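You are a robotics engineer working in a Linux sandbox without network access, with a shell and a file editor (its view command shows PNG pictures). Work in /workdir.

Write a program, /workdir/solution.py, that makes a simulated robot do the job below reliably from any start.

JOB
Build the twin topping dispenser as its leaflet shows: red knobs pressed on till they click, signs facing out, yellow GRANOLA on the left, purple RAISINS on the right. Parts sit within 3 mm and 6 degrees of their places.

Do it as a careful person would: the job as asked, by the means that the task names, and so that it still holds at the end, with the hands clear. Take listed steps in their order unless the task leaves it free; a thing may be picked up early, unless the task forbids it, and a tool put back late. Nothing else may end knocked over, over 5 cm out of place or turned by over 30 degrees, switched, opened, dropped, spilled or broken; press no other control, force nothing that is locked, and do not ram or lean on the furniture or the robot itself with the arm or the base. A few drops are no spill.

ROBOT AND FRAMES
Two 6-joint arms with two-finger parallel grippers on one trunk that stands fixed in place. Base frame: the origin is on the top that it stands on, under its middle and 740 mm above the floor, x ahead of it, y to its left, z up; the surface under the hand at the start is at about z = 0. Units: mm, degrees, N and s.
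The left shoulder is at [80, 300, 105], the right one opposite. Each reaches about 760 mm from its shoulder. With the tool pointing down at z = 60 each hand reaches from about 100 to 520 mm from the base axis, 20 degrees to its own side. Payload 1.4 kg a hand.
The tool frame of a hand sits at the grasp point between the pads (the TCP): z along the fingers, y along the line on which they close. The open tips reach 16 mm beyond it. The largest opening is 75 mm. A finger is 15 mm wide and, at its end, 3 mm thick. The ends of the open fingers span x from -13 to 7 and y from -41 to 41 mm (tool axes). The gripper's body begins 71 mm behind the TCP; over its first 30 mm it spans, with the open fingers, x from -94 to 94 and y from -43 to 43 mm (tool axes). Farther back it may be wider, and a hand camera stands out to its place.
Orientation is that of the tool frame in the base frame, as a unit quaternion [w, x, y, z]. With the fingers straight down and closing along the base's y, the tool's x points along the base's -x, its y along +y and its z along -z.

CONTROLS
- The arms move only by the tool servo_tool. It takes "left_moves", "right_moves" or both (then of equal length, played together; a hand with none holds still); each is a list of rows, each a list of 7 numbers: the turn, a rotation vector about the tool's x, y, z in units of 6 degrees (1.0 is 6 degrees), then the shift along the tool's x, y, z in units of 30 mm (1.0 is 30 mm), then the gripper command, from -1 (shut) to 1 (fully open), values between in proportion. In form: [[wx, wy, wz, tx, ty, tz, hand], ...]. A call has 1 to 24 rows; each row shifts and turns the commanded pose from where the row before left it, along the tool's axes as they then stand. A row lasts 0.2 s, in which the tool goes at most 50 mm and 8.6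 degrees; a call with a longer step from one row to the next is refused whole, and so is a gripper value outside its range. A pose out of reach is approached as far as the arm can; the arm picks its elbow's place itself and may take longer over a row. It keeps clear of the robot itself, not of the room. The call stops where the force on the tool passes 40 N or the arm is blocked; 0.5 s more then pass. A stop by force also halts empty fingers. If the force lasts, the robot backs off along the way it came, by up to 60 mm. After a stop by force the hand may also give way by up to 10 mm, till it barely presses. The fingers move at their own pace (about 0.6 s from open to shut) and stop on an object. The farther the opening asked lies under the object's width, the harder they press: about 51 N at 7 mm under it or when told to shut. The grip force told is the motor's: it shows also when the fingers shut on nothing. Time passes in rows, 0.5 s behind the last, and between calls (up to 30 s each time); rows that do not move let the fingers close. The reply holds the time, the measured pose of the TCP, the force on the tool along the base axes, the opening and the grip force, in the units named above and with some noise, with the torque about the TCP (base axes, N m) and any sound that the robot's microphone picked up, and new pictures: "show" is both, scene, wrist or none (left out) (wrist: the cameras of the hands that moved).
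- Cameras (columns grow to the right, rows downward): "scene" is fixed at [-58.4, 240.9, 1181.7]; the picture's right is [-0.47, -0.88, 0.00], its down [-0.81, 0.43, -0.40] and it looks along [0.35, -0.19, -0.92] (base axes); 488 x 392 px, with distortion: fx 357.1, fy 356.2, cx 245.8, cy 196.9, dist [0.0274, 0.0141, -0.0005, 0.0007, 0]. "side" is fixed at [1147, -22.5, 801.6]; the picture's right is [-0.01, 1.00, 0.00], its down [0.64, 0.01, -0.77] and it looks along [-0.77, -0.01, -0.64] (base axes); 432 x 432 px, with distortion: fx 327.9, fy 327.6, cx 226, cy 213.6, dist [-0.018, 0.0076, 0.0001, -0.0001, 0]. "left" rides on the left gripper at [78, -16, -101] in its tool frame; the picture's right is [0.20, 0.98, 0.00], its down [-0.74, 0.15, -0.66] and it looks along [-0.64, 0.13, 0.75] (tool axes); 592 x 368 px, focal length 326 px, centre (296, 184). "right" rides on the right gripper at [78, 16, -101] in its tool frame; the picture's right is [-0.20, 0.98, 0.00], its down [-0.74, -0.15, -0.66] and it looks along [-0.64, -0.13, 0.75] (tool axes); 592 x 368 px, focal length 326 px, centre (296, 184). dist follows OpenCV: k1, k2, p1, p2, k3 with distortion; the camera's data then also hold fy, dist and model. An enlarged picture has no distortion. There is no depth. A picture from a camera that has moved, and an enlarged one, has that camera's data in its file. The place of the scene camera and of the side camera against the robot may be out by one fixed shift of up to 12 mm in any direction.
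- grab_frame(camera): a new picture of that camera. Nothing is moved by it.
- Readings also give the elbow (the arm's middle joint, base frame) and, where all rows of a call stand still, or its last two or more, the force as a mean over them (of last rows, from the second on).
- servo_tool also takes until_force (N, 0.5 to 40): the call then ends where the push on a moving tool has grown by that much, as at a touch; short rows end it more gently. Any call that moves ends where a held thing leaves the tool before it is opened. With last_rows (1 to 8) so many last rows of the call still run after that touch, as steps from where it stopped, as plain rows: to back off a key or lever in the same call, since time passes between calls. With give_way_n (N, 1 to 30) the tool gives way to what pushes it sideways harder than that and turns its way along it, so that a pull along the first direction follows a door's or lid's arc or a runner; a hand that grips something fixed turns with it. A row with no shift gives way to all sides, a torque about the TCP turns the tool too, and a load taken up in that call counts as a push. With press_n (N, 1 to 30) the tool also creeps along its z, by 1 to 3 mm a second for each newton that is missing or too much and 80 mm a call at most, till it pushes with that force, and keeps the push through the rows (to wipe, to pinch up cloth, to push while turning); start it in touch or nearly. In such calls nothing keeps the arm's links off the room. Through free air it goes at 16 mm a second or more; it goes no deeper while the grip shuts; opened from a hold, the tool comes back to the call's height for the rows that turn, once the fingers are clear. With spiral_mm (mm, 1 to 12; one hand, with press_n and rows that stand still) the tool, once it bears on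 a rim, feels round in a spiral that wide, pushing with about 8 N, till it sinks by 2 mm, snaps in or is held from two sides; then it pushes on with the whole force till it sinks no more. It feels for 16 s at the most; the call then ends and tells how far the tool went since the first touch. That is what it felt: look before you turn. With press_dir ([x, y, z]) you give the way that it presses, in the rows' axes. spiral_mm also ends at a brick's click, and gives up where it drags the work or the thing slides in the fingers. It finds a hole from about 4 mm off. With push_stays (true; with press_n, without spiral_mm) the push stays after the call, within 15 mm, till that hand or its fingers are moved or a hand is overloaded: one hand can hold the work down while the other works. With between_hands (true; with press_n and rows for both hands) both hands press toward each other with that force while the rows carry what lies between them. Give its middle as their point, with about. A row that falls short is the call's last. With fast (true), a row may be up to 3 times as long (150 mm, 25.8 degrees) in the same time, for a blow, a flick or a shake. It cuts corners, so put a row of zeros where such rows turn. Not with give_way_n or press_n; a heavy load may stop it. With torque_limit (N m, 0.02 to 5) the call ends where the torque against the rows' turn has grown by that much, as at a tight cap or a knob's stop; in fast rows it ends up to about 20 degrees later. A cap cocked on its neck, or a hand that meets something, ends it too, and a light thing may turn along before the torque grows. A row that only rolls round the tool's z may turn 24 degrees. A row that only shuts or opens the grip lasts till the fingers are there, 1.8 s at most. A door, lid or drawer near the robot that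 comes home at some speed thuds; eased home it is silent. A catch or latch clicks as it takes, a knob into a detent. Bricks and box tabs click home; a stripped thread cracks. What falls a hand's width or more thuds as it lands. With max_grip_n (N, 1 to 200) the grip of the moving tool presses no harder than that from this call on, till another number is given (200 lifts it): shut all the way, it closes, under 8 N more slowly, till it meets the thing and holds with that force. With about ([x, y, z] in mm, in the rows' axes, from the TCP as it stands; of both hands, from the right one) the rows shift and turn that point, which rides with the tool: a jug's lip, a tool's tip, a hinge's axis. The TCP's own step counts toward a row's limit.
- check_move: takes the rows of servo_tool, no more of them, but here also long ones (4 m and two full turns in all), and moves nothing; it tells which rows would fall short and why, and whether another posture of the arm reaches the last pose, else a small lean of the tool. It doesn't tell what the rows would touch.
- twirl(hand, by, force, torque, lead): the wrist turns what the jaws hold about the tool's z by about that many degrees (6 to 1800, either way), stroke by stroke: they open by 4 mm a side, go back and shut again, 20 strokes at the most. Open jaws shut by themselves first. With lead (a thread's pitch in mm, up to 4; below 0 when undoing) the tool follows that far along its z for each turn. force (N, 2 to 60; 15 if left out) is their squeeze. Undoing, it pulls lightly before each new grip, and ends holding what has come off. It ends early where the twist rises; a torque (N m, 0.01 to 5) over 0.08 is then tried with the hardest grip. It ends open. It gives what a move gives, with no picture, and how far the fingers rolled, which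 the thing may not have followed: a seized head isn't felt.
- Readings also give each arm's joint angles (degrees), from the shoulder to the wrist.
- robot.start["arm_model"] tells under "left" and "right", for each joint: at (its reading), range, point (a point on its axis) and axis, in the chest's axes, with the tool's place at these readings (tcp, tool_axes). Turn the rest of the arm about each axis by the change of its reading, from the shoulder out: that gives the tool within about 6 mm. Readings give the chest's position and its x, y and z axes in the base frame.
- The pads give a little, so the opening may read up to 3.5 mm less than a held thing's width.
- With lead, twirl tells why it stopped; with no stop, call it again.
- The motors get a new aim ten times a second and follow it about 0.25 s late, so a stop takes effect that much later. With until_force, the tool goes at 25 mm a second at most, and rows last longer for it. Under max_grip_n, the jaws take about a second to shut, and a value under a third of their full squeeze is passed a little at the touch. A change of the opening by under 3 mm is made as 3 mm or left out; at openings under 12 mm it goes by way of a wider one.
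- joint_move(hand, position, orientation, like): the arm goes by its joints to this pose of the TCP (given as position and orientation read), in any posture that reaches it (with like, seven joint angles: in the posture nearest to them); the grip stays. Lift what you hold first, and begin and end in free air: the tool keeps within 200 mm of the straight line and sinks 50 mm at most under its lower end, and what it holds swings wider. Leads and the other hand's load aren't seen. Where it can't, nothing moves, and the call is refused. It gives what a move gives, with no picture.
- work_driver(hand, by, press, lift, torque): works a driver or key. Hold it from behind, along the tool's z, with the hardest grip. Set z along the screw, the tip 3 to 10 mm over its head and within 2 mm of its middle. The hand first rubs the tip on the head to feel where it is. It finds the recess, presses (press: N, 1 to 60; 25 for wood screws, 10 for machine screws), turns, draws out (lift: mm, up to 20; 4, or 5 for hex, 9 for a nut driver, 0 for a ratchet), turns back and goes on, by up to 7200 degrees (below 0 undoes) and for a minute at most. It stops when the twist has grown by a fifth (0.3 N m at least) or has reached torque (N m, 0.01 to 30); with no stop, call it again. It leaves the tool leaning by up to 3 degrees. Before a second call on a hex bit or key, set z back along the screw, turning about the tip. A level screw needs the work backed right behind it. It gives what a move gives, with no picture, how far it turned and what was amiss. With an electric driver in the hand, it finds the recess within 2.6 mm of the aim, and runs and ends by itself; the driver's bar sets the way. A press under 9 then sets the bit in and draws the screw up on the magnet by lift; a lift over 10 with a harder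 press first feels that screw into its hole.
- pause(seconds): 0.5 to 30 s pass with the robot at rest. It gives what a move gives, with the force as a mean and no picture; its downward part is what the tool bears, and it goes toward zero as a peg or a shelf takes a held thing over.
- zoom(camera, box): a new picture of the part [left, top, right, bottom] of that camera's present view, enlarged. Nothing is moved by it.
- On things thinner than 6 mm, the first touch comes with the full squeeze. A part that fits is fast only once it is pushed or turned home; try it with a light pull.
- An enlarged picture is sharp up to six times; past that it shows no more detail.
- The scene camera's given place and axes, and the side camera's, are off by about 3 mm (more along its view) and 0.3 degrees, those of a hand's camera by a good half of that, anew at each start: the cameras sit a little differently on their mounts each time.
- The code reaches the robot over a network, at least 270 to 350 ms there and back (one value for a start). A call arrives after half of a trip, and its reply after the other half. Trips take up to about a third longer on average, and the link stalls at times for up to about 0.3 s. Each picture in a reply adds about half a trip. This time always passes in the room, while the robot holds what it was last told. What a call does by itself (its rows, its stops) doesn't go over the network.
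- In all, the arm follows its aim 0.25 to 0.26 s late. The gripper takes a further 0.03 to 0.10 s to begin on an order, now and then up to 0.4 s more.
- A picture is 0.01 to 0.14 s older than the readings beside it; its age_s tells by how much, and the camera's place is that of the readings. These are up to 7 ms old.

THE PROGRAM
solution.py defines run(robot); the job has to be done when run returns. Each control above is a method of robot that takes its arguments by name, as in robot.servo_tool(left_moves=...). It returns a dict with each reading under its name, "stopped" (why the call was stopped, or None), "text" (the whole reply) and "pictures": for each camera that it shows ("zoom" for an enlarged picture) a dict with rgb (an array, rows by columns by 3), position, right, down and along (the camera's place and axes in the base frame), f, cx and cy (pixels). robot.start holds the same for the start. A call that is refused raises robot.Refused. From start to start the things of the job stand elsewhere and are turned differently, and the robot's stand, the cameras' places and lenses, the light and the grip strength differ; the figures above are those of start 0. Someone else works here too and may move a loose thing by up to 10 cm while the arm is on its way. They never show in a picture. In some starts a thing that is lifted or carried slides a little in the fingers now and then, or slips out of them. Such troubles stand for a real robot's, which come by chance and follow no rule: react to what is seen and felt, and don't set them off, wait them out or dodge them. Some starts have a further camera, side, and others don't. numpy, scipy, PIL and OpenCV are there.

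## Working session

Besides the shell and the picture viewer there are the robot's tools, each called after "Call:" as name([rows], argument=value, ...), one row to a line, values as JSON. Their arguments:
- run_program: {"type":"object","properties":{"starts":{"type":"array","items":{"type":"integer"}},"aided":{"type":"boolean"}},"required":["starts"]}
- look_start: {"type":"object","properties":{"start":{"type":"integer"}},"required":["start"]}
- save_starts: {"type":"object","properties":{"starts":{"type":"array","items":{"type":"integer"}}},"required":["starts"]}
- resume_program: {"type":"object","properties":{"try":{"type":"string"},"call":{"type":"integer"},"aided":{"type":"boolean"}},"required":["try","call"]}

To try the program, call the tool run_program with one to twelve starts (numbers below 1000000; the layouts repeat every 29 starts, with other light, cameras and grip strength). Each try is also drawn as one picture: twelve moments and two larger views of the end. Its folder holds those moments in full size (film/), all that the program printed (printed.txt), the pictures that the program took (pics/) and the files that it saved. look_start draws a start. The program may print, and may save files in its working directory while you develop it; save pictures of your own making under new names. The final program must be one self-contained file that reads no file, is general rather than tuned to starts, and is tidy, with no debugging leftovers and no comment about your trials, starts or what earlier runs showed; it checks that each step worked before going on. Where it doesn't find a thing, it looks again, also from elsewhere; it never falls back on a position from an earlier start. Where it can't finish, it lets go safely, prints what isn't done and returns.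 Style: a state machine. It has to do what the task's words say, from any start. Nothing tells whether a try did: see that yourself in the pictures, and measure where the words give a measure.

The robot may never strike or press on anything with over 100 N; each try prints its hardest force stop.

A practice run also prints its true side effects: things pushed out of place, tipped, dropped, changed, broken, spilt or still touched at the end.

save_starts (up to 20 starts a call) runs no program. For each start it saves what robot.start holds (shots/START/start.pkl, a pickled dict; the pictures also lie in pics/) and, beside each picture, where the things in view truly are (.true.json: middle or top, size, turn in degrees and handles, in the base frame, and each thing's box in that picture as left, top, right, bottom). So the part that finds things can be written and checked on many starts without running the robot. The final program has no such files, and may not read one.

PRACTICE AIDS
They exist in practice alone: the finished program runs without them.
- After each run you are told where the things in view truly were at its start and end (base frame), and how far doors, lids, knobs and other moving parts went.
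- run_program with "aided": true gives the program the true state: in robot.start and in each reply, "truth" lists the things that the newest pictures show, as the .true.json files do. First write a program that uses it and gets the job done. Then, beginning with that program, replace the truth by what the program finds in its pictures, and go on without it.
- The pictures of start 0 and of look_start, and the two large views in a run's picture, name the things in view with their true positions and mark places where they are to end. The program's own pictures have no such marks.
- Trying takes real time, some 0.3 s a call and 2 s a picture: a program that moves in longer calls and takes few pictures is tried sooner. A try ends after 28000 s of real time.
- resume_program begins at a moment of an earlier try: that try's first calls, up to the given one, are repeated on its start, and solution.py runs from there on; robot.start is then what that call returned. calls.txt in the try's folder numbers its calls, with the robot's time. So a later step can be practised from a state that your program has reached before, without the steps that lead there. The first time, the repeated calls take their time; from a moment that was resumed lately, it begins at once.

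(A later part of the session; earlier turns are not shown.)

View /workdir/v/b.png

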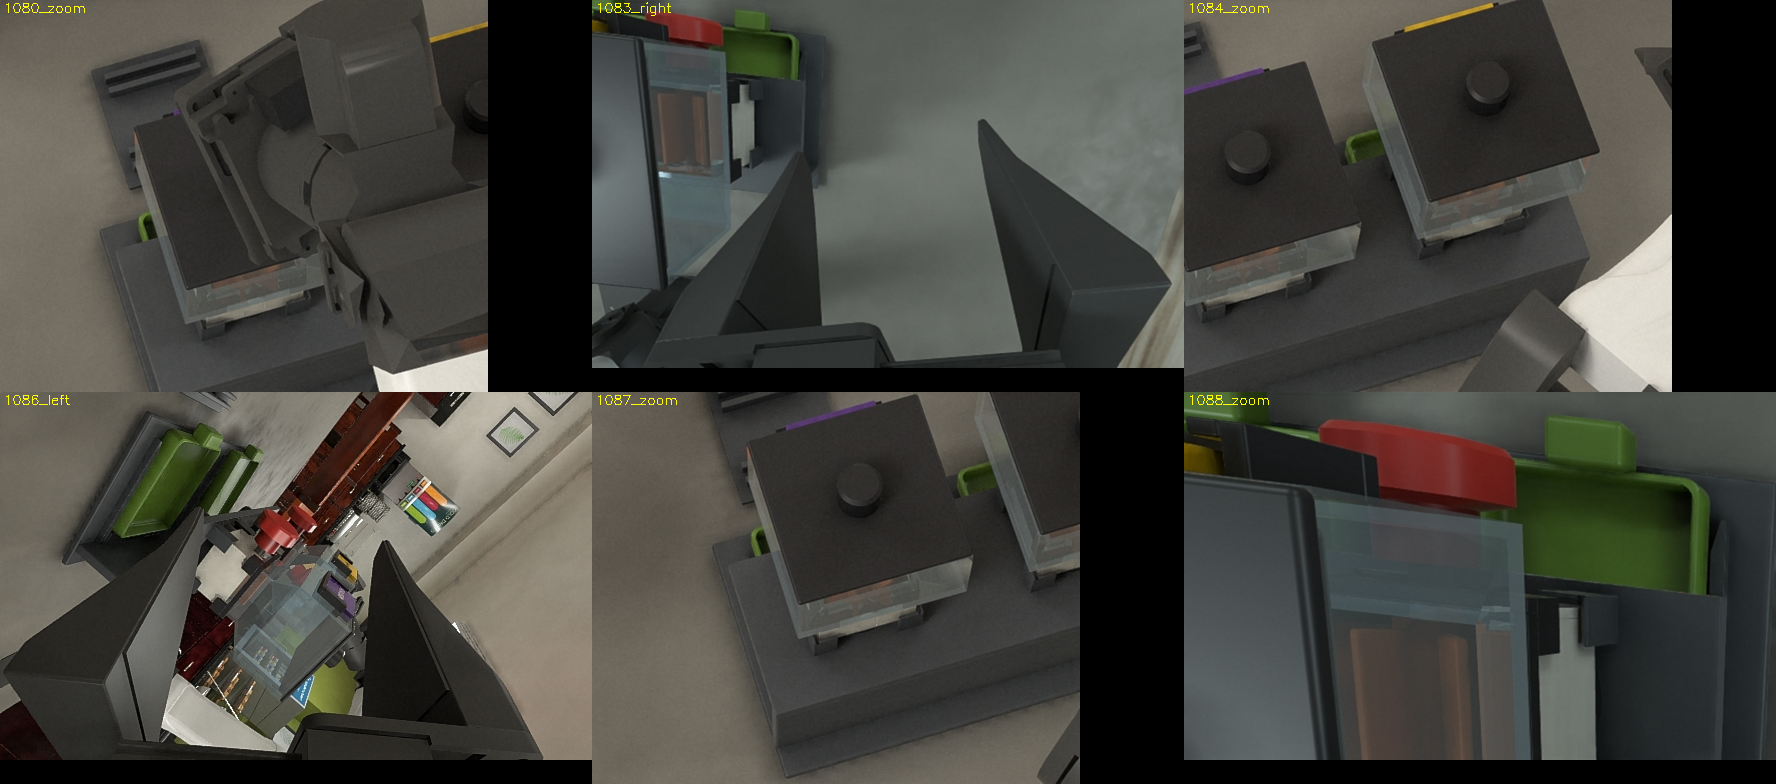

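View /workdir/v/c.png

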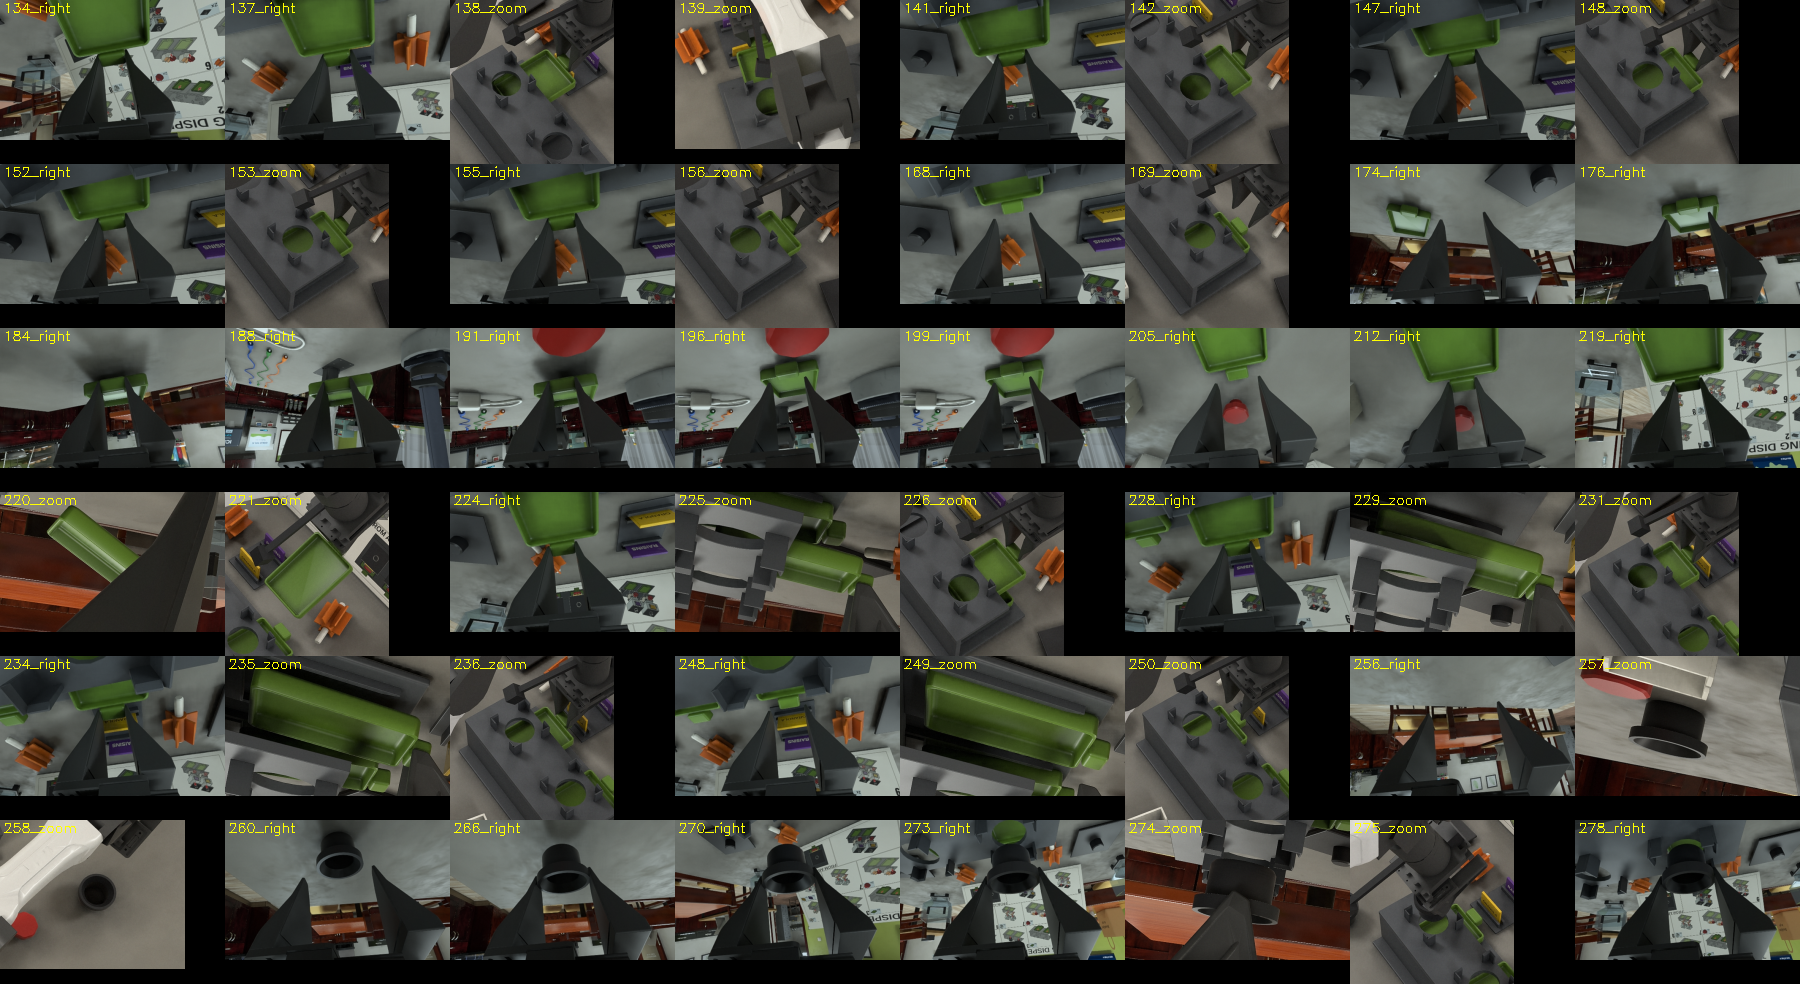

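```bash
cd /workdir; cat src/g_kinds.py; grep -n -A22 "def pan_shape\|def stand_shape\|def pan\b\|def stand\b\|def pan(\|def stand(" src/c_models.py | head -80
```

```text
# ---------------------------------------------------------------- how each kind of part is held and put in

PAD = np.array([-2.0, 0.0, 8.0])


def pinch(point, axis, width, cost=0.0, depth=PAD[2]):
    """Holds (tool pose in the part, width, cost) that close along an axis on a point, from all around that axis."""
    axis = unit(axis)
    first = unit(cross(axis, X if abs(axis[2]) > 0.9 else Z))
    frame = axes_pose(point, first, axis, cross(first, axis))
    return [(frame @ flip @ lean @ shift(-PAD[0], 0, -depth), width, cost) for flip in turns(Z, 2) for lean in turns(Y, 40)]


def pushes(point, lowest, cost):
    """Holds in which the fingertips, a little apart, stand before a point to push it along y."""
    holds = []
    for lean, side, roll in itertools.product(range(0, 61, 15), range(-60, 61, 20), turns(Z, 8)):
        tool = turn(X, 180 + lean) @ turn(Y, side) @ roll
        x, y, z, r = carry(tool, both_fingers(NARROWEST)).T
        rise = lowest - (z - r).min()
        first = np.argmax(np.where(z + rise - r < 2 * point[2] - lowest, y + r, -np.inf))
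        holds.append((moved(tool, (point[0] - x[first], point[1] - 1 - y[first] - r[first], rise)), 0.0, cost))
    return holds


def shallow(point, axis, width, face, cost):
    """Holds that close along an axis on a flat thing and reach almost through to its far face, at point."""
    holds = []
    for tool, _, _ in pinch(point, axis, width):
        tips = carry(tool, FINGER_BALLS * (1, 0, 1, 1))
        first = tips[np.argmin(tips[:, :3] @ face - tips[:, 3])]
        holds += [(moved(tool, point + first[3] * face - first[:3]), width, cost)] * int(tool[:3, 2] @ face < -0.7)
    return holds


def closes_on(shape, tool, width):
    """Whether the fingers shut on a hold without meeting a wider piece of the shape first."""
    balls = carry(tool, both_fingers(spare(width, letting_go=True)))
    return (shape.distance(balls[:, :3]) - balls[:, 3]).min() > 0.7


def downward(heights, drops=(0,), forward=0):
    """Ways straight down, one for each height at which the part may be let go, there so far toward the front."""
    return [[*((0, 0, h) for h in heights), (0, -forward, drop)] for drop in drops]


SIGNS, BASES = ("granola", "raisins"), ("housing", "hopper")
HALF_TURN, SOMERSAULT = turn(Z, 180), hinged((0, 0, 18), X, 180)
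LOOKALIKES = {"stand": [HALF_TURN], "pan": [HALF_TURN], "housing": [turn(Z, 90)], "wheel": [HALF_TURN],
              "hopper": list(turns(Z, 4)[1:])}
UPSIDE_DOWN = {"housing": [hinged((0, 0, 20), axis, 180) for axis in (X, unit(X + Y))]}

PLAY = {"pan": (2.2, 7, 4), "chute": (1.5, 1.5, 5), "housing": (2, 2, 4), "wheel": (1.8, 1.4, 4), "knob": (1.3, 4, 1.3),
        "hopper": (2, 2, 4), "granola": (1.3, 2, 4), "raisins": (1.3, 2, 4), "cover": (2.4, 2.4, 4)}
THRUST = np.array([0, 1, -0.55])
FALLS = {"pan": [(182.9, 0)], "chute": [(180, 0), (76.2, 0)], "housing": [(180, 0), (90, 0), (0, 90)], "wheel": [(-58, 0)],
         "knob": [(61, 0), (180, 0)], "hopper": [(180, 0), (-90, 0), (0, 90), (0, -90), (96, 0)],
         "granola": [(90, 0), (-90, 0)], "raisins": [(90, 0), (-90, 0)], "cover": [(151, 0), (180, 0)]}
SPINS = {"chute": Z, "knob": Z, "wheel": Y}
WEIGHTS = {"hopper": 1.3, "granola": 0.1, "raisins": 0.1}
CLARITY = {"hopper": 0.64, "leaflet": 0.8}
LEANS = {"pan": hinged((0, 52, 0), X, -1.8), **dict.fromkeys(SIGNS, hinged((0, 2, 0), X, 4))}
MISFITS = {"pan": [shift(0, -4, 0), shift(0, -9, 0), shift(0, 3, 0) @ hinged((0, -52, 0), X, 4.4),
                   shift(3.5, 0, 0) @ hinged((-37, 0, 0), Y, -4.3), shift(-3.5, 0, 0) @ hinged((37, 0, 0), Y, 4.3)],
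           "wheel": [shift(0, 0, 4), shift(0, 0, 9), turn(Y, 20), turn(Y, 40)],
           **dict.fromkeys(SIGNS, [shift(0, 0, 12), shift(0, 0, 25)])}


class Kind:
    """Each way lists offsets from the seat: those where the part is lined up, one just inside the base part,
    and the one where it is let go."""

    def __init__(self, name, shape, symmetry=None, holds=(), seat=None, base=None, ways=()):
        self.name, self.shape, self.seat, self.base = name, shape, seat, base
        self.symmetry = np.eye(4)[None] if symmetry is None else symmetry
        self.looks = [np.eye(4)] + LOOKALIKES.get(name, [])
        self.misfits = [np.eye(4)] + MISFITS.get(name, [shift(0, 0, 4), shift(0, 0, 9)])
        self.weight, self.lean, self.clarity = WEIGHTS.get(name, 0.5), LEANS.get(name, np.eye(4)), CLARITY.get(name, 1)
        self.ways = np.array(ways, float)
        rests = [turn(X, a) @ turn(Y, b) for a, b in [(0, 0), *FALLS.get(name, [])]]
        self.rests = [moved(R, -Z * apply(R, shape.hull)[:, 2].min()) for R in rests]
        self.perches = self.rests[:2 if name == "knob" else 1]
        self.delivered = moved(self.rests[0], 4 * Z * (name in SIGNS))
        twins = {min(map(tuple, (self.symmetry @ hold[0] + 1e-4).round(1).reshape(-1, 16))): hold for hold in holds}
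        self.holds = [hold for hold in twins.values() if closes_on(shape, *hold[:2])]
        self.play, self.spin = np.array(PLAY.get(name, (1, 1, 1))), SPINS.get(name, np.zeros(3))
        self.pushes = [] if name != "pan" else pushes((0, shape.lower[1], 14), 8, 0) \
            + [h for x in (-28, 28) for h in pushes((x, -54.4, 14), 8, 4)]
        self.lead = shape.skin[shape.skin[:, 2] < 26]

    def period(self, rest):
        """The turn on the table after which the thing looks the same again."""
        return 360 / np.isclose((rest @ self.symmetry @ inv(rest))[:, 2, 2], 1).sum()

    def twin(self, pose, like):
        """Of the poses that look the same as this one, the one nearest to like."""
        twins = pose @ self.symmetry
        best = twins[np.argmax((twins[:, :3, :3] * like[:3, :3]).sum((1, 2)))]
        return best @ turn(self.spin * rotvec(inv(best) @ like))


def make_kinds():
    """A chute is left at the front of its hole, where its rim has to bear the housing with the knob's weight."""
    quarters = turns(Z, 4)[:, :3, :3]
    pan = pinch((0, -65.5, 16), X, 27.2, 0, 10) + pinch((0, 53.2, 13), Y, 2.4, 1, 10) \
        + [h for x in (-38.8, 38.8) for y in (0, -37) for h in pinch((x, y, 14), X, 2.4, 1 - y / 37, 10)] \
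        + [h for x in (-24, 24) for h in pinch((x, -53.2, 13), Y, 2.4, 2, 10)]
    housing = pinch((0, 0, 28), X, 58) + pinch((0, 0, 22), Y, 58, 1) + pinch((27.5, 0, 33), X, 3, 4) \
        + [h for x in (-15, 15) for h in pinch((x, 27.5, 34), Y, 3, 6, 10)]
    wheel = pinch((0, 0, 17), X, 24.6) + pinch((9.25, 0, 16), Y, 44, 2, 10) + pinch((0, -41, 0), X, 10, 1.5)
    hopper = [h for R in quarters for y in (-27, 0, 27) for h in pinch(R @ (46.75, y, 94), R @ X, 2.5, abs(y) / 15)]
    sign = pinch((0, 0, 33), Y, 4, 0.5, 11) + pinch((0, 0, 32), X, 50, 0, 11) \
        + [h for face in (Y, -Y) for h in shallow(29 * Z - 1.4 * face, X, 50, face, 3)]
    cover = [h for a in range(0, 90, 18) for h in pinch((0, 0, 23), turn(Z, a)[:3, 0], 23.4, 0, 9)]
    along_wall = [[(0, -11, 42), (0, -0.2, 29), (0, -0.2, 20.5), (0, 0.6, drop)] for drop in (14, 17, 20)]
    signs = [Kind(name, sign_shape(tint), None, sign, shift(0, -50.7, 195), "hopper", along_wall)
             for name, tint in zip(SIGNS, ("yellow", "purple"))]
    under_shelf = [[(x, y, z), (0, short, z), (0, short, 10), (0, short, drop), (0, end, drop)]
                   for x, y in ((0, -87), (-120, -25), (120, -25)) for z in (18, 40)
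                   for short, end, drop in ((-8, 1.5, 0.7), (-20, -17, 1.5))]
    kinds = [
        Kind("stand", stand_shape()), Kind("rack", rack_shape(), turns(Z, 2)), Kind("leaflet", leaflet_shape()),
        Kind("pan", pan_shape(), None, pan, shift(0, -18.7, 9.8), None, under_shelf),
        Kind("chute", chute_shape(), turns(Z, 24), pinch((0, 0, 33), X, 57) + pinch((0, 0, 17), X, 43.4, 2),
             shift(0, 0, 57.4), None, downward((62, 31, 23), (0, 8, 12, 16), 0.9)),
        Kind("housing", housing_shape(), turns(Z, 2), housing, shift(0, 0, 95.4), None, downward((32, 16, 6), (0, 3))),
        Kind("wheel", wheel_shape(), turns(Y, 6), wheel, shift(0, 0, 127.6), "housing", downward((44, 19.5, 7), (0, 3))),
        Kind("knob", knob_shape(), turns(Z, 24), pinch((0, 0, 22), X, 40.8) + pinch((0, 0, 22), X, 40.8, 5, 12),
             shift(0, -38.5, 127.6) @ ALONG_Y, "wheel", [[(0, -y, 0) for y in (32, 18, 9, 4)]]),
        Kind("hopper", hopper_shape(), None, hopper, shift(0, 0, 127.6), "housing", downward((34, 11.5, 2))),
        *signs,
        Kind("cover", cover_shape(), turns(Z, 4), cover, shift(0, 0, 226.6), "hopper", downward((24, 10, 3), (0, 2)))]
    return {kind.name: kind for kind in kinds}


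STOCK = {"leaflet": 1, "stand": 1, "pan": 2, "wheel": 2, "knob": 2, "granola": 1, "raisins": 1, "rack": 1, "housing": 2,
         "cover": 2, "chute": 2, "hopper": 2}
STEPS = (("pan", "pan"), ("chute", "chute"), ("housing", "housing"), ("wheel", "wheel"), ("knob", "knob"),
         ("hopper", "hopper"), SIGNS, ("cover", "cover"))


class Thing(Node):
    """A thing that lies on the table, rides in a hand, or sits at a station of the stand."""

    def __init__(self, kind, pose):
        super().__init__(pose, shape=kind.shape)
        self.kind, self.station, self.relays, self.looks, self.votes = kind, None, 0, kind.looks, 0
        self.handled = self.fell = self.tumbled = self.unread = self.proven = self.passed = self.stuck = self.fast = False

    def lie_at(self, pose):
        """A sign looks alike from all sides, so it is taken to have moved and turned as little as may be."""
        if self.kind.name in SIGNS:
            twins = [pose, pose @ HALF_TURN, pose @ SOMERSAULT, pose @ SOMERSAULT @ HALF_TURN]
            pose = min((T for T in twins if T[2, 2] > -0.9), key=lambda T: sum(apart(T, self.pose)))
        self.ride_on(None, pose)
        self.tumbled, self.unread = pose[2, 2] < 0.9, self.kind.name in SIGNS
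        self.looks, self.votes = self.kind.looks + UPSIDE_DOWN.get(self.kind.name, []) * self.fell, 0

    def ride_on(self, parent, pose):
        self.parent = parent
        self.pose = pose

    @property
    def carried(self):
        return self.parent is not None and not isinstance(self.parent, Thing)

    @property
    def middle(self):
        return apply(self.pose, self.shape.middle)
18:def stand_shape():
19-    s = Shape("dark")
20-    s.box((-130, 130), (-78, 78), (0, 9))
21-    s.box((-130, 130), (52, 60), (9, 77))
22-    s.box((-130, 130), (-36, 60), (77, 85))
23-    for x in STATIONS:
24-        at = shift(x, 0, 0)
25-        s.lathe([(24, 85), (23.15, 85), (23.15, 77)], at)
26-        s.box((-36, 36), (36, 50), (9, 17.3), at=at)
27-        for side in BOTH_SIDES:
28-            s.piece(prism([(41.7, 50), (46.7, 50), (46.7, -62), (45.7, -62), (41.7, -50.5)], 2, (9, 15)), at @ side)
29-        corner_plates(s, 85, 108, 104.8, at=at)
30-    return s.finish()
31-
32-
33:def pan_shape():
34-    s, stretch = Shape("green"), (33.1, 47.6)
35-    s.box((-37.5, 37.5), (-52, 52), (0.1, 2.3), edges=False)
36-    s.ring([(4.9, 1), (6.4, 1), (6.9, 2.1), (6.9, 14.8), (6.3, 15.7), (5.4, 15.7), (4.9, 14.8)], 8, stretch)
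37-    s.lathe([(0, 0), (5, 0), (6, 0.27), (6.73, 1), (7, 2), (7, 14.8), (6.84, 15.4), (6.4, 15.84), (5.8, 16), (5.2, 15.84),
38-             (4.76, 15.4), (4.6, 14.8), (4.6, 2.7), (0, 2.4)], None, 16, stretch)
39-    s.box((-13.6, 13.6), (-70.3, -54.4), (6, 21.5))
40-    return s.finish()
41-
42-
43-def chute_shape():
44-    s = Shape("dark")
45-    s.lathe([(18.5, 0), (21.7, 0), (21.7, 27.6), (28.5, 27.6), (28.5, 38), (25.2, 38), (18.5, 27.5), (18.5, 0)])
46-    s.ring([(19.3, 0), (21.6, 0), (21.6, 27.6), (19.3, 27.6)])
47-    s.ring([(19.3, 27.6), (28.4, 27.6), (28.4, 38), (26.2, 38)])
48-    return s.finish()
49-
50-
51-def housing_shape():
52-    s = Shape("white")
53-    for half in turns(Z, 2):
54-        s.box((26, 29), (-29, 29), (0, 40), at=half)
55-        s.box((-5.5, 5.5), (26, 29), (0, 27.2), at=half)
```

```bash
cd /workdir; grep -n "^def \|^class \|    def " src/h_plan.py | tr '\n' ';'; echo; awk '/^class Site/,/^def plan_clearing/' src/h_plan.py
```

```text
12:def ball_gaps(balls, others):;19:def thing_gaps(balls, things):;32:def skin_balls(shape):;36:def backward(tools, out=Z):;41:def stand_off(arm, tool, out=Z):;47:def lifted(q, via, share):;52:def spare(width, letting_go=False):;57:class Chart:;63:    def __init__(self, camera):;67:    def measure(self):;73:    def update(self, view, things):;97:    def gaps(self, balls, what="taken"):;110:class Bench:;113:    def __init__(self, rig):;118:    def all(self, name):;122:    def stand(self):;125:    def body_gaps(self, balls):;133:    def rooms(self, arm, q):;142:    def room(self, arm, q):;145:    def table_gaps(self, arm, balls):;152:    def shortfall(self, arm, corners, ends, margin):;161:    def escape(self, arm, start, swing):;188:    def arch(self, arm, start, goal, margin):;198:    def route(self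, arm, goal):;212:    def viewpoints(self, arm, point, near, far):;225:    def exposure(self, eye, points, balls, but):;230:    def vantage(self, arm, points, near, far, liking, postures=None):;252:    def base_of(self, kind, station):;255:    def seat(self, kind, station):;268:    def supposing(self, thing, station):;276:    def free_spots(self, thing, count=7):;293:class Site:;297:    def __init__(self, bench, thing, holds, pose=None, station=None, ways=None):;318:    def way_cost(self, way):;329:    def rate(self, arm, tools, widths, ways, holds, extra):;373:def best_few(cost, groups, count):;380:class Move:;383:    def __init__(self, cost, source, target, side, number, holds):;398:def plan_push(bench, thing, station, short):;406:def attitudes_down():;411:def plan_drop(bench, arm):;430:def plan_brace(bench, pusher, posture, station):;464:def plan_move(bench, thing, station, carrier=None, width=None, patience=6.0):;471:    def best_move(target, rest):;475:    def spots():;503:def plan_rescue(bench):;505:    def cost(thing):;520:def plan_clearing(bench, plan, cost, thing, station):;
class Site:
    """A place where a thing may be taken or left. For each arm and hold it tells the cost, and the twin pose of the
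    thing and the way that suit best."""

    def __init__(self, bench, thing, holds, pose=None, station=None, ways=None):
        kind = thing.kind
        self.bench, self.thing, self.station = bench, thing, station
        self.others = [t for t in bench.things if t is not thing]
        self.own_ways = ways is None and station is not None
        self.pose = pose if station is None else bench.seat(kind, station) @ (kind.lean if self.own_ways else np.eye(4))
        self.ways = ways = kind.ways if self.own_ways else LIFT if ways is None else ways
        if station is not None:
            ways = ways @ bench.stand.pose[:3, :3].T
        self.out = unit(ways[0, -3] - ways[0, -2])
        self.lenience = 3.0 * (np.arange(len(holds)) == 0) * thing.carried
        poses, widths, costs = (np.array(c) for c in zip(*holds))
        twin, way, hold = np.indices((len(kind.symmetry), len(ways), len(holds))).reshape(3, -1)
        tools = self.pose @ kind.symmetry[twin] @ poses[hold]
        self.shoving = plan_push(bench, thing, station, 17).cost if self.own_ways and kind.name == "pan" else 0
        extra = 0.5 * costs[hold] + np.array([self.way_cost(w) for w in ways])[way]
        total = np.array([self.rate(arm, tools, widths[hold], ways[way], hold, extra) for arm in bench.rig.arms.values()])
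        total = total.reshape(2, -1, len(holds))
        self.cost, best = total.min(1), total.argmin(1)
        self.twin, self.way = kind.symmetry[best // len(ways)], best % len(ways)

    def way_cost(self, way):
        """A high release costs a little and a short one a push; the load has to pass the loose things and start in free air."""
        if not self.own_ways:
            return 0.0
        balls = carry(np.array([moved(self.pose, o) for o in np.linspace(way[0], way[1], 5)]), skin_balls(self.thing.shape))
        loose = [t for t in self.others if t.parent is None and t is not self.bench.stand]
        gap = min(thing_gaps(balls, loose).min(), thing_gaps(balls[0], self.others).min() + 4,
                  ball_gaps(balls, FURNITURE).min())
        push = 4 + min(self.shoving, 60) if norm(way[-1, :2]) > 8 else 0
        return 0.08 * way[-1, 2] + push + (max(15 - gap, 0) / 8) ** 2 if gap > 4 else np.inf

    def rate(self, arm, tools, widths, ways, holds, extra):
        bench, held = self.bench, moved(tools, ways[:, -1])
        index = np.flatnonzero((tools[:, 2, 2] < 0.3) & np.isfinite(extra))
        index = index[leeway(arm.solve(held[index])) > 0.5]
        away, offsets = backward(tools[index], self.out), ways[index]
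        stops = [moved(held[index], d * away) for d in (0, 12, STAND_OFF)] \
            + [moved(tools[index], offset) for offset in (offsets[:, 0], offsets[:, :2].mean(1), offsets[:, 1], offsets[:, -1])]
        q = arm.solve(np.stack(stops, 1))
        least = (leeway(q) + bench.daring * np.array([0, 0.15, 0.5, 0, 0, 0, 0])).min(1)
        sight = apply(inv(arm.mount), (self.pose[:3, 3] - tools[index, :3, 3])[:, None] @ tools[index, :3, :3])[:, 0]
        cost = extra[index] + (np.maximum(16 - least, 0) / 9) ** 2 + (q[:, 0, 5] / 130) ** 2 + (q[:, 0, 4] / 110) ** 2 \
            + 2 * ramp(np.abs(sight[:, 1]) / sight[:, 2].clip(1), 0.4, 0.8) ** 2
        if self.own_ways and self.thing.kind.name == "knob":
            led = q[:, 0] + arm.bend(q[:, 0], self.pose[:3, 3]) @ bench.stand.pose[:3, :3] @ (26 * THRUST)
            cost += (np.maximum(np.maximum(led - HIGH, LOW - led).max(1), 0) / 7) ** 2 \
                + 5 * ramp(-bench.body_gaps(arm.balls(led, 0.0)), -15, 20)
        for failed in (posture for who, posture in bench.taboo if who is arm):
            cost += 6 * np.exp(-((q - failed) ** 2).sum(-1).min(1) / 15 ** 2)
        opening = np.where(np.arange(len(stops)) < 3, spare(widths[index], self.station is not None)[:, None],
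                           np.where(widths[index] > 0, widths[index], NARROWEST)[:, None])
        keep = least > 2 - np.maximum(self.lenience[holds[index]] / 2, bench.daring / 16)
        for part in (slice(0, 1), slice(1, None)):
            if part.start:
                keep &= best_few(np.where(keep, cost, np.inf), holds[index], 6)
            index, q, cost, opening = index[keep], q[keep], cost[keep], opening[keep]
            balls = arm.balls(q[:, part], opening[:, part])
            slack = np.minimum(balls[..., 3], 12) / 2
            gap = (thing_gaps(balls, self.others) - slack).min((1, 2), initial=99)
            gap = np.minimum(gap, bench.body_gaps(balls).min(1) - 3)
            floor = (balls[..., 2] - balls[..., 3] - slack).min((1, 2), initial=99)
            own = balls[:, :3 - part.start, :-LINK_COUNT]
            local = apply(inv(self.pose), own[..., :3] - ways[index, -1, None, None])
            fits = (self.thing.shape.distance(local) - own[..., 3]).min((1, 2), initial=99) > 0.7
            berth = arm.berth(q[:, part]).min(1)
            cost += 0.7 * (np.maximum(8 - gap, 0) / 5) ** 2 + 7 * ramp(-berth, -12, 6)
            for what, most, start in (("taken", 3, -8), ("bulky", 9, 0)):
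                cost += most * ramp(-bench.chart.gaps(balls, what).min((1, 2), initial=99), start, 30)
            lenience = self.lenience[holds[index]]
            keep = (gap + lenience > 0.5) & (floor + lenience > -0.5) & (berth + lenience > -8) & (fits | (lenience > 0))
        total = np.full(len(tools), np.inf)
        total[index[keep]] = cost[keep]
        return total


def best_few(cost, groups, count):
    """Which costs are among the lowest few of their group."""
    order = np.lexsort((cost, groups))
    rank = np.arange(len(order)) - np.searchsorted(groups[order], groups[order])
    return (rank < count)[np.argsort(order)]


class Move:
    """One arm takes a thing with one hold at one site and leaves it at another."""

    def __init__(self, cost, source, target, side, number, holds):
        self.cost, self.thing, self.target = cost, target.thing, target
        self.arm = list(target.bench.rig.arms.values())[side]
        self.hold, self.width = holds[number][:2]
        self.twin = target.twin[side, number]
        self.way = target.ways[target.way[side, number]]
        if target.own_ways:
            self.twin = self.thing.kind.lean @ self.twin
        if source is not None:
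            self.hold, self.twin = source.twin[side, number] @ self.hold, self.twin @ inv(source.twin[side, number])


RELAY_COST = 4.0


def plan_push(bench, thing, station, short):
    """The move in which a hand pushes a pan home."""
    holds, start = thing.kind.pushes, -short - 6
    way = np.array([(0, start, 20), (0, start, 0), (0, start / 2, 0), (0, 0, 0)])
    site = Site(bench, thing, holds, station=station, ways=way[None])
    return Move(site.cost.min(), None, site, *np.unravel_index(site.cost.argmin(), site.cost.shape), holds)


def attitudes_down():
    return np.array([around @ turn(Y, 180 - lean) @ roll for lean in range(5, 78, 12)
                     for around in turns(Z, 18) for roll in turns(Z, 12)])


def plan_drop(bench, arm):
    """A tool pose in which the load, however it hangs, is as upright as may be and just above a free spot."""
    load, attitudes = arm.load, attitudes_down()
    hang = attitudes @ load.local
    bottom = carry(hang, skin_balls(load.shape))[..., 2].min(1)
    hand = carry(attitudes, arm.hand_balls(arm.gap + 12))
    lowest = np.minimum((hand[..., 2] - hand[..., 3]).min(1) - 2, bottom)
    middles = hang[:, :2, :3] @ load.shape.middle + hang[:, :2, 3]
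    tools = np.concatenate([moved(attitudes, np.c_[spot - middles, 2 - lowest]) for spot in bench.free_spots(load)])
    cost = np.resize(0.3 * (bottom - lowest) - 10 * hang[:, 2, 2], len(tools))
    q = arm.solve(np.stack([tools, moved(tools, STAND_OFF * Z)], 1))
    order = np.argsort(cost)
    order = order[leeway(q[order]).min(1) > 5][:300]
    order = order[bench.room(arm, q[order, 1]) > 12]
    if not len(order):
        raise Setback(f"there is no place for the {load.kind.name}")
    return tools[order[0]]


def plan_brace(bench, pusher, posture, station):
    """Tool poses, fingertips and forces with which one arm can hold the stand down while the other presses a knob,
    the best first."""
    arm, knob = bench.rig.arms[OTHER[pusher.name]], bench.seat(bench.kinds["knob"], station)[:3, 3]
    lead = pusher.bend(posture, knob) @ bench.stand.pose[:3, :3] @ THRUST
    busy = pusher.balls(posture + np.outer((0, 18, 36), lead), 40.0).reshape(-1, 4)
    spots = np.array([(x, y, 85) for x in (-116, 0, 116) for y in (-22, 10, 42)] + [(x, -68, 9) for x in (-120, 0, 120)], float)
    worth = (1 - 0.55 * ramp(np.abs(spots[:, 0] - 1.5 * STATIONS[station]), 0, 230)) * (1 - 0.3 * ramp(spots[:, 1], 0, 50))
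    attitudes = attitudes_down()
    fingers = carry(attitudes, arm.hand_balls(0.0)[:2 * len(FINGER_BALLS)])
    lowest = fingers[np.arange(len(fingers)), np.argmin(fingers[..., 2] - fingers[..., 3], axis=1)]
    spot, attitude = np.indices((len(spots), len(attitudes))).reshape(2, -1)
    tips = apply(bench.stand.pose, spots)[spot]
    tools = moved(attitudes[attitude], tips - lowest[attitude, :3] + lowest[attitude, 3:] * Z)
    q = arm.solve(np.stack([moved(tools, 9 * Z), moved(tools, STAND_OFF * Z)], 1))
    index = np.flatnonzero(leeway(q).min(1) > 4)
    bend = -arm.bend(q[index, 0], tips[index])[..., 2]
    force = np.minimum(22 / np.abs(bend).max(1), 25)
    led = q[index, 0] + 1.4 * force[:, None] * bend
    cost = (np.maximum(10 - leeway(led), 0) / 6) ** 2 + (q[index, 0, 5] / 130) ** 2 - worth[spot[index]] * force / 4
    order = np.argsort(cost)
    order = order[(cost[order] < -0.5) & (leeway(led[order]) > 1)]
    for part in np.array_split(order, len(order) // 40 + 1):
        for postures in (led, q[index, 0], q[index, 1]):
            balls = arm.balls(postures[part], 0.0)[:, ::2]
            gaps = ball_gaps(balls, busy[::2]) + 40 * (np.linalg.norm(balls[..., :3] - arm.shoulder[:3, 3], axis=2) < 120)
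            part = part[gaps.min(1, initial=99) > 28]
        balls = arm.balls(q[index[part]], 0.0)
        part = part[np.all(np.minimum(bench.table_gaps(arm, balls), bench.body_gaps(balls)) > (6.5, 10), axis=1)]
        part = part[bench.body_gaps(arm.balls(led[part], 0.0)) > 0]
        if len(part):
            yield tools[index[part[0]]], tips[index[part[0]]], force[part[0]]


def plan_move(bench, thing, station, carrier=None, width=None, patience=6.0):
    """The first move that brings the thing to its seat, by way of the table if it has to be taken anew.
    With no station, the move that puts it on a free spot."""
    holds = thing.kind.holds if carrier is None else [(inv(thing.local), width, 0.0)]
    source = Site(bench, thing, holds, thing.pose) if carrier is None else None
    taking = source.cost if source else np.array([[0 if arm is carrier else np.inf] for arm in bench.rig.arms.values()])

    def best_move(target, rest):
        total = taking + target.cost[:, :len(taking.T)] + rest
        return Move(total.min(), source, target, *np.unravel_index(total.argmin(), total.shape), holds)

    def spots():
        return [Site(bench, thing, holds, flat(x, y, yaw) @ rest) for x, y in bench.free_spots(thing)
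                for rest in (thing.kind.rests if thing.tumbled else thing.kind.perches) for period in [thing.kind.period(rest)]
                for yaw in np.arange(0, period - 1, 45 if period > 180 else 30)]

    if station is None:
        return min((best_move(site, 0) for site in spots()), key=lambda move: move.cost)
    seat = Site(bench, thing, holds, station=station)
    direct, unbraced = best_move(seat, 0), np.zeros((2, 1))
    if thing.kind.name == "knob" and np.isfinite(direct.cost):
        if not next(plan_brace(bench, direct.arm, direct.arm.solve(seat.pose @ direct.twin @ direct.hold), station), None):
            unbraced[list(SIDE).index(direct.arm.name)] = 2 * RELAY_COST
            direct = best_move(seat, unbraced)
    penalty = RELAY_COST * (1 + thing.relays + (thing.kind.name in SIGNS))
    if direct.cost < patience + penalty - RELAY_COST or np.isinf(taking).all():
        return direct
    if carrier is not None:
        holds = holds + thing.kind.holds
        seat = Site(bench, thing, holds, station=station)
    relays = spots()
    costs = np.array([site.cost.ravel() for site in relays])
    rest = (costs + (seat.cost + unbraced).ravel()).min(1) + penalty
    hops = np.array([(costs + row).min(1) for row in costs]) + penalty
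    for _ in range(2):
        rest = np.minimum(rest, (hops + rest).min(1))
    return min([direct] + [best_move(site, value) for site, value in zip(relays, rest)], key=lambda move: move.cost)


def plan_rescue(bench):
    """A move for a sign or cover that the hoppers, once in their seats, would shut off from both hands; or None."""
    def cost(thing):
        return Site(bench, thing, thing.kind.holds, thing.pose).cost.min()

    hoppers, bench.busy = bench.all("hopper"), bench.stand.middle[None]
    for thing in [t for name in (*SIGNS, "cover") for t in bench.all(name) if t.parent is None and not t.relays]:
        with bench.supposing(hoppers[0], 0), bench.supposing(hoppers[-1], 1):
            later = cost(thing)
        if later > 2 * RELAY_COST:
            move = plan_move(bench, thing, None)
            if move.cost < later - RELAY_COST:
                return move
    bench.busy = np.zeros((0, 3))
    return None


def plan_clearing(bench, plan, cost, thing, station):
```

```bash
cd /workdir; cat /tmp/lie.py; grep -n "rests\|perches\|tumbled" src/*.py; grep -n -A22 "    def grip" src/f_rig.py; grep -n -A6 "^def spare" src/*.py; grep -n -A32 "^def plan_drop" src/h_plan.py; sed -n 100,135p runs/051_start151/calls.txt | cut -c1-150
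```

```text
import sys
_a=sys.argv;sys.argv=_a[:1]
exec(open('/workdir/tools/fake.py').read().split("if __name__")[0])
Sight.far_views=lambda *a:[]
def setup(n,name='raisins'):
    R=Fake(n);job=R.job=Job(R);job.n=n;job.sight.views=[None];out.clear();job.step();job.step();b=job.bench
    for step in STEPS:
        if name in step:
            k=step.index(name)
            o=[t for t in b.all(step[1-k]) if t.station is None][0];o.ride_on(b.stand,b.seat(o.kind,1-k));o.station=1-k;o.unread=False
            break
        for k,nm in enumerate(step):
            t=[t for t in b.all(nm) if t.station is None][0];t.ride_on(b.stand,b.seat(t.kind,k));t.station=k
    return job,b,b.all(name)[0]
def go(n,x,y,yaw,r):
    job,b,t=setup(n);t.lie_at(flat(x,y,yaw)@t.kind.rests[r]);t.unread=False;t.relays=1;t0=time.process_time()
    _print(n,x,y,yaw,'face','down' if t.pose[2,1]>0 else 'up','take',Site(b,t,t.kind.holds,t.pose).cost.min(1))
    for _ in range(150):
        if t.station is not None or job.mishaps>0: break
        nm=job.state.__name__;m=job.move
        if nm in('set_down','release'): _print('  ',nm,m.arm.name,'%.1f'%m.cost,'w',m.width,'toolz',m.hold[:3,2],'at',m.target.pose[:3,3],'up',m.target.pose[2,:3],'daring',b.daring)
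        job.step()
    _print('  ->',t.station,'cpu %.0f'%(time.process_time()-t0),flush=True)
if len(_a)>1:
    for c in eval(_a[1]): go(*c)
src/g_kinds.py:82:        rests = [turn(X, a) @ turn(Y, b) for a, b in [(0, 0), *FALLS.get(name, [])]]
src/g_kinds.py:83:        self.rests = [moved(R, -Z * apply(R, shape.hull)[:, 2].min()) for R in rests]
src/g_kinds.py:84:        self.perches = self.rests[:2 if name == "knob" else 1]
src/g_kinds.py:85:        self.delivered = moved(self.rests[0], 4 * Z * (name in SIGNS))
src/g_kinds.py:150:        self.handled = self.fell = self.tumbled = self.unread = self.proven = self.passed = self.stuck = self.fast = False
src/g_kinds.py:158:        self.tumbled, self.unread = pose[2, 2] < 0.9, self.kind.name in SIGNS
src/h_plan.py:477:                for rest in (thing.kind.rests if thing.tumbled else thing.kind.perches) for period in [thing.kind.period(rest)]
src/i_sight.py:78:    def candidates(self, kind, rests):
src/i_sight.py:84:        for (x, y), rest in itertools.product(TABLE_LOW + (middles + 0.5) * size, rests):
src/i_sight.py:148:                poses = search.candidates(kind, kind.rests if self.dropped(kind) else [kind.delivered])
src/i_sight.py:162:        rests = [moved(rest, height * Z) for rest in kind.rests for height in LEDGES]
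src/i_sight.py:164:        return seats + [pose for _, pose in search.candidates(kind, rests)[:80]]
src/i_sight.py:200:                         for poses in ([pose for _, pose in search.candidates(kind, kind.rests)], self.ledges(search, kind)))
src/i_sight.py:273:            thing.pose, thing.tumbled = trials[best][0].pose, thing.tumbled or looks[best][2, 2] < 0
src/j_job.py:229:            sign.pose = sign.pose @ (SOMERSAULT if sign.tumbled else HALF_TURN)
src/j_job.py:370:        tool, thing.handled = moved(thing.pose @ hold, TABLEWARD * (thing.kind.name in SIGNS and thing.tumbled)), True
src/j_job.py:454:        thing.relays, thing.tumbled = thing.relays + 1, thing.tumbled and pose[2, 2] < 0.9
155:    def grip(self, arm, opening):
156-        arm.opening = float(np.clip(opening, 0, WIDEST))
157-        self.play({arm: [arm.goal]})
158-
159-    def blockers(self, camera):
160-        """Balls of the robot that stand in a camera's way; its own fingers are modelled as shapes."""
161-        return np.vstack([FURNITURE] + [arm.balls(arm.q, arm.gap) for arm in self.arms.values() if arm.name != camera])
162-
163-    def pixels(self, camera, points):
164-        f, centre, _ = self.lenses[camera]
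165-        c = apply(inv(self.cameras[camera].pose), points)
166-        return centre + f * c[..., :2] / np.maximum(c[..., 2:], 1.0)
167-
168-    def sees(self, camera, points):
169-        """The share of the points that lie in a camera's picture and clear of the robot."""
170-        pixels, eye = self.pixels(camera, points), self.cameras[camera].pose[:3, 3]
171-        inside = np.all((pixels > 0) & (pixels < self.lenses[camera][2]), axis=1)
172-        return float((inside & ~shadowed(eye, points, self.blockers(camera))).mean())
173-
174-    def picture(self, camera, box=None):
175-        if box is None:
176-            picture = self.call("grab_frame", camera=camera)["pictures"][camera]
177-        else:
src/h_plan.py:52:def spare(width, letting_go=False):
src/h_plan.py-53-    """The opening with which a hand comes to or leaves a thing of this width."""
src/h_plan.py-54-    return np.clip(width + (9 if letting_go else 18), NARROWEST, WIDEST)
src/h_plan.py-55-
src/h_plan.py-56-
src/h_plan.py-57-class Chart:
src/h_plan.py-58-    """Where the scene camera has seen bare table, and where something unknown of up to CLUTTER_HEIGHT."""
411:def plan_drop(bench, arm):
412-    """A tool pose in which the load, however it hangs, is as upright as may be and just above a free spot."""
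413-    load, attitudes = arm.load, attitudes_down()
414-    hang = attitudes @ load.local
415-    bottom = carry(hang, skin_balls(load.shape))[..., 2].min(1)
416-    hand = carry(attitudes, arm.hand_balls(arm.gap + 12))
417-    lowest = np.minimum((hand[..., 2] - hand[..., 3]).min(1) - 2, bottom)
418-    middles = hang[:, :2, :3] @ load.shape.middle + hang[:, :2, 3]
419-    tools = np.concatenate([moved(attitudes, np.c_[spot - middles, 2 - lowest]) for spot in bench.free_spots(load)])
420-    cost = np.resize(0.3 * (bottom - lowest) - 10 * hang[:, 2, 2], len(tools))
421-    q = arm.solve(np.stack([tools, moved(tools, STAND_OFF * Z)], 1))
422-    order = np.argsort(cost)
423-    order = order[leeway(q[order]).min(1) > 5][:300]
424-    order = order[bench.room(arm, q[order, 1]) > 12]
425-    if not len(order):
426-        raise Setback(f"there is no place for the {load.kind.name}")
427-    return tools[order[0]]
428-
429-
430-def plan_brace(bench, pusher, posture, station):
431-    """Tool poses, fingertips and forces with which one arm can hold the stand down while the other presses a knob,
432-    the best first."""
433-    arm, knob = bench.rig.arms[OTHER[pusher.name]], bench.seat(bench.kinds["knob"], station)[:3, 3]
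434-    lead = pusher.bend(posture, knob) @ bench.stand.pose[:3, :3] @ THRUST
435-    busy = pusher.balls(posture + np.outer((0, 18, 36), lead), 40.0).reshape(-1, 4)
436-    spots = np.array([(x, y, 85) for x in (-116, 0, 116) for y in (-22, 10, 42)] + [(x, -68, 9) for x in (-120, 0, 120)], float)
437-    worth = (1 - 0.55 * ramp(np.abs(spots[:, 0] - 1.5 * STATIONS[station]), 0, 230)) * (1 - 0.3 * ramp(spots[:, 1], 0, 50))
438-    attitudes = attitudes_down()
439-    fingers = carry(attitudes, arm.hand_balls(0.0)[:2 * len(FINGER_BALLS)])
440-    lowest = fingers[np.arange(len(fingers)), np.argmin(fingers[..., 2] - fingers[..., 3], axis=1)]
441-    spot, attitude = np.indices((len(spots), len(attitudes))).reshape(2, -1)
442-    tips = apply(bench.stand.pose, spots)[spot]
443-    tools = moved(attitudes[attitude], tips - lowest[attitude, :3] + lowest[attitude, 3:] * Z)
100 227.9 s servo_tool
101 228.1 s grab_frame
102 228.6 s zoom
103 229.1 s zoom
104 235.6 s servo_tool
105 242.3 s servo_tool
106 242.6 s grab_frame
107 243.1 s zoom
108 243.5 s zoom
109 245.1 s check_move
110 250.2 s servo_tool
111 250.5 s grab_frame
112 251.3 s zoom
113 251.7 s zoom
114 255.2 s servo_tool
115 256.2 s servo_tool
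116 257.4 s servo_tool
117 257.6 s grab_frame
118 258.4 s zoom
119 258.9 s zoom
120 261.9 s servo_tool
121 264.1 s servo_tool
122 266.1 s servo_tool
123 267.9 s servo_tool
124 268.2 s grab_frame
125 268.6 s zoom
126 269.1 s zoom
127 274.6 s check_move
128 274.9 s check_move
129 278.2 s servo_tool
130 278.6 s grab_frame
131 279.3 s zoom
132 285.1 s servo_tool
133 285.4 s grab_frame
134 287.2 s servo_tool
135 288.8 s servo_tool
```

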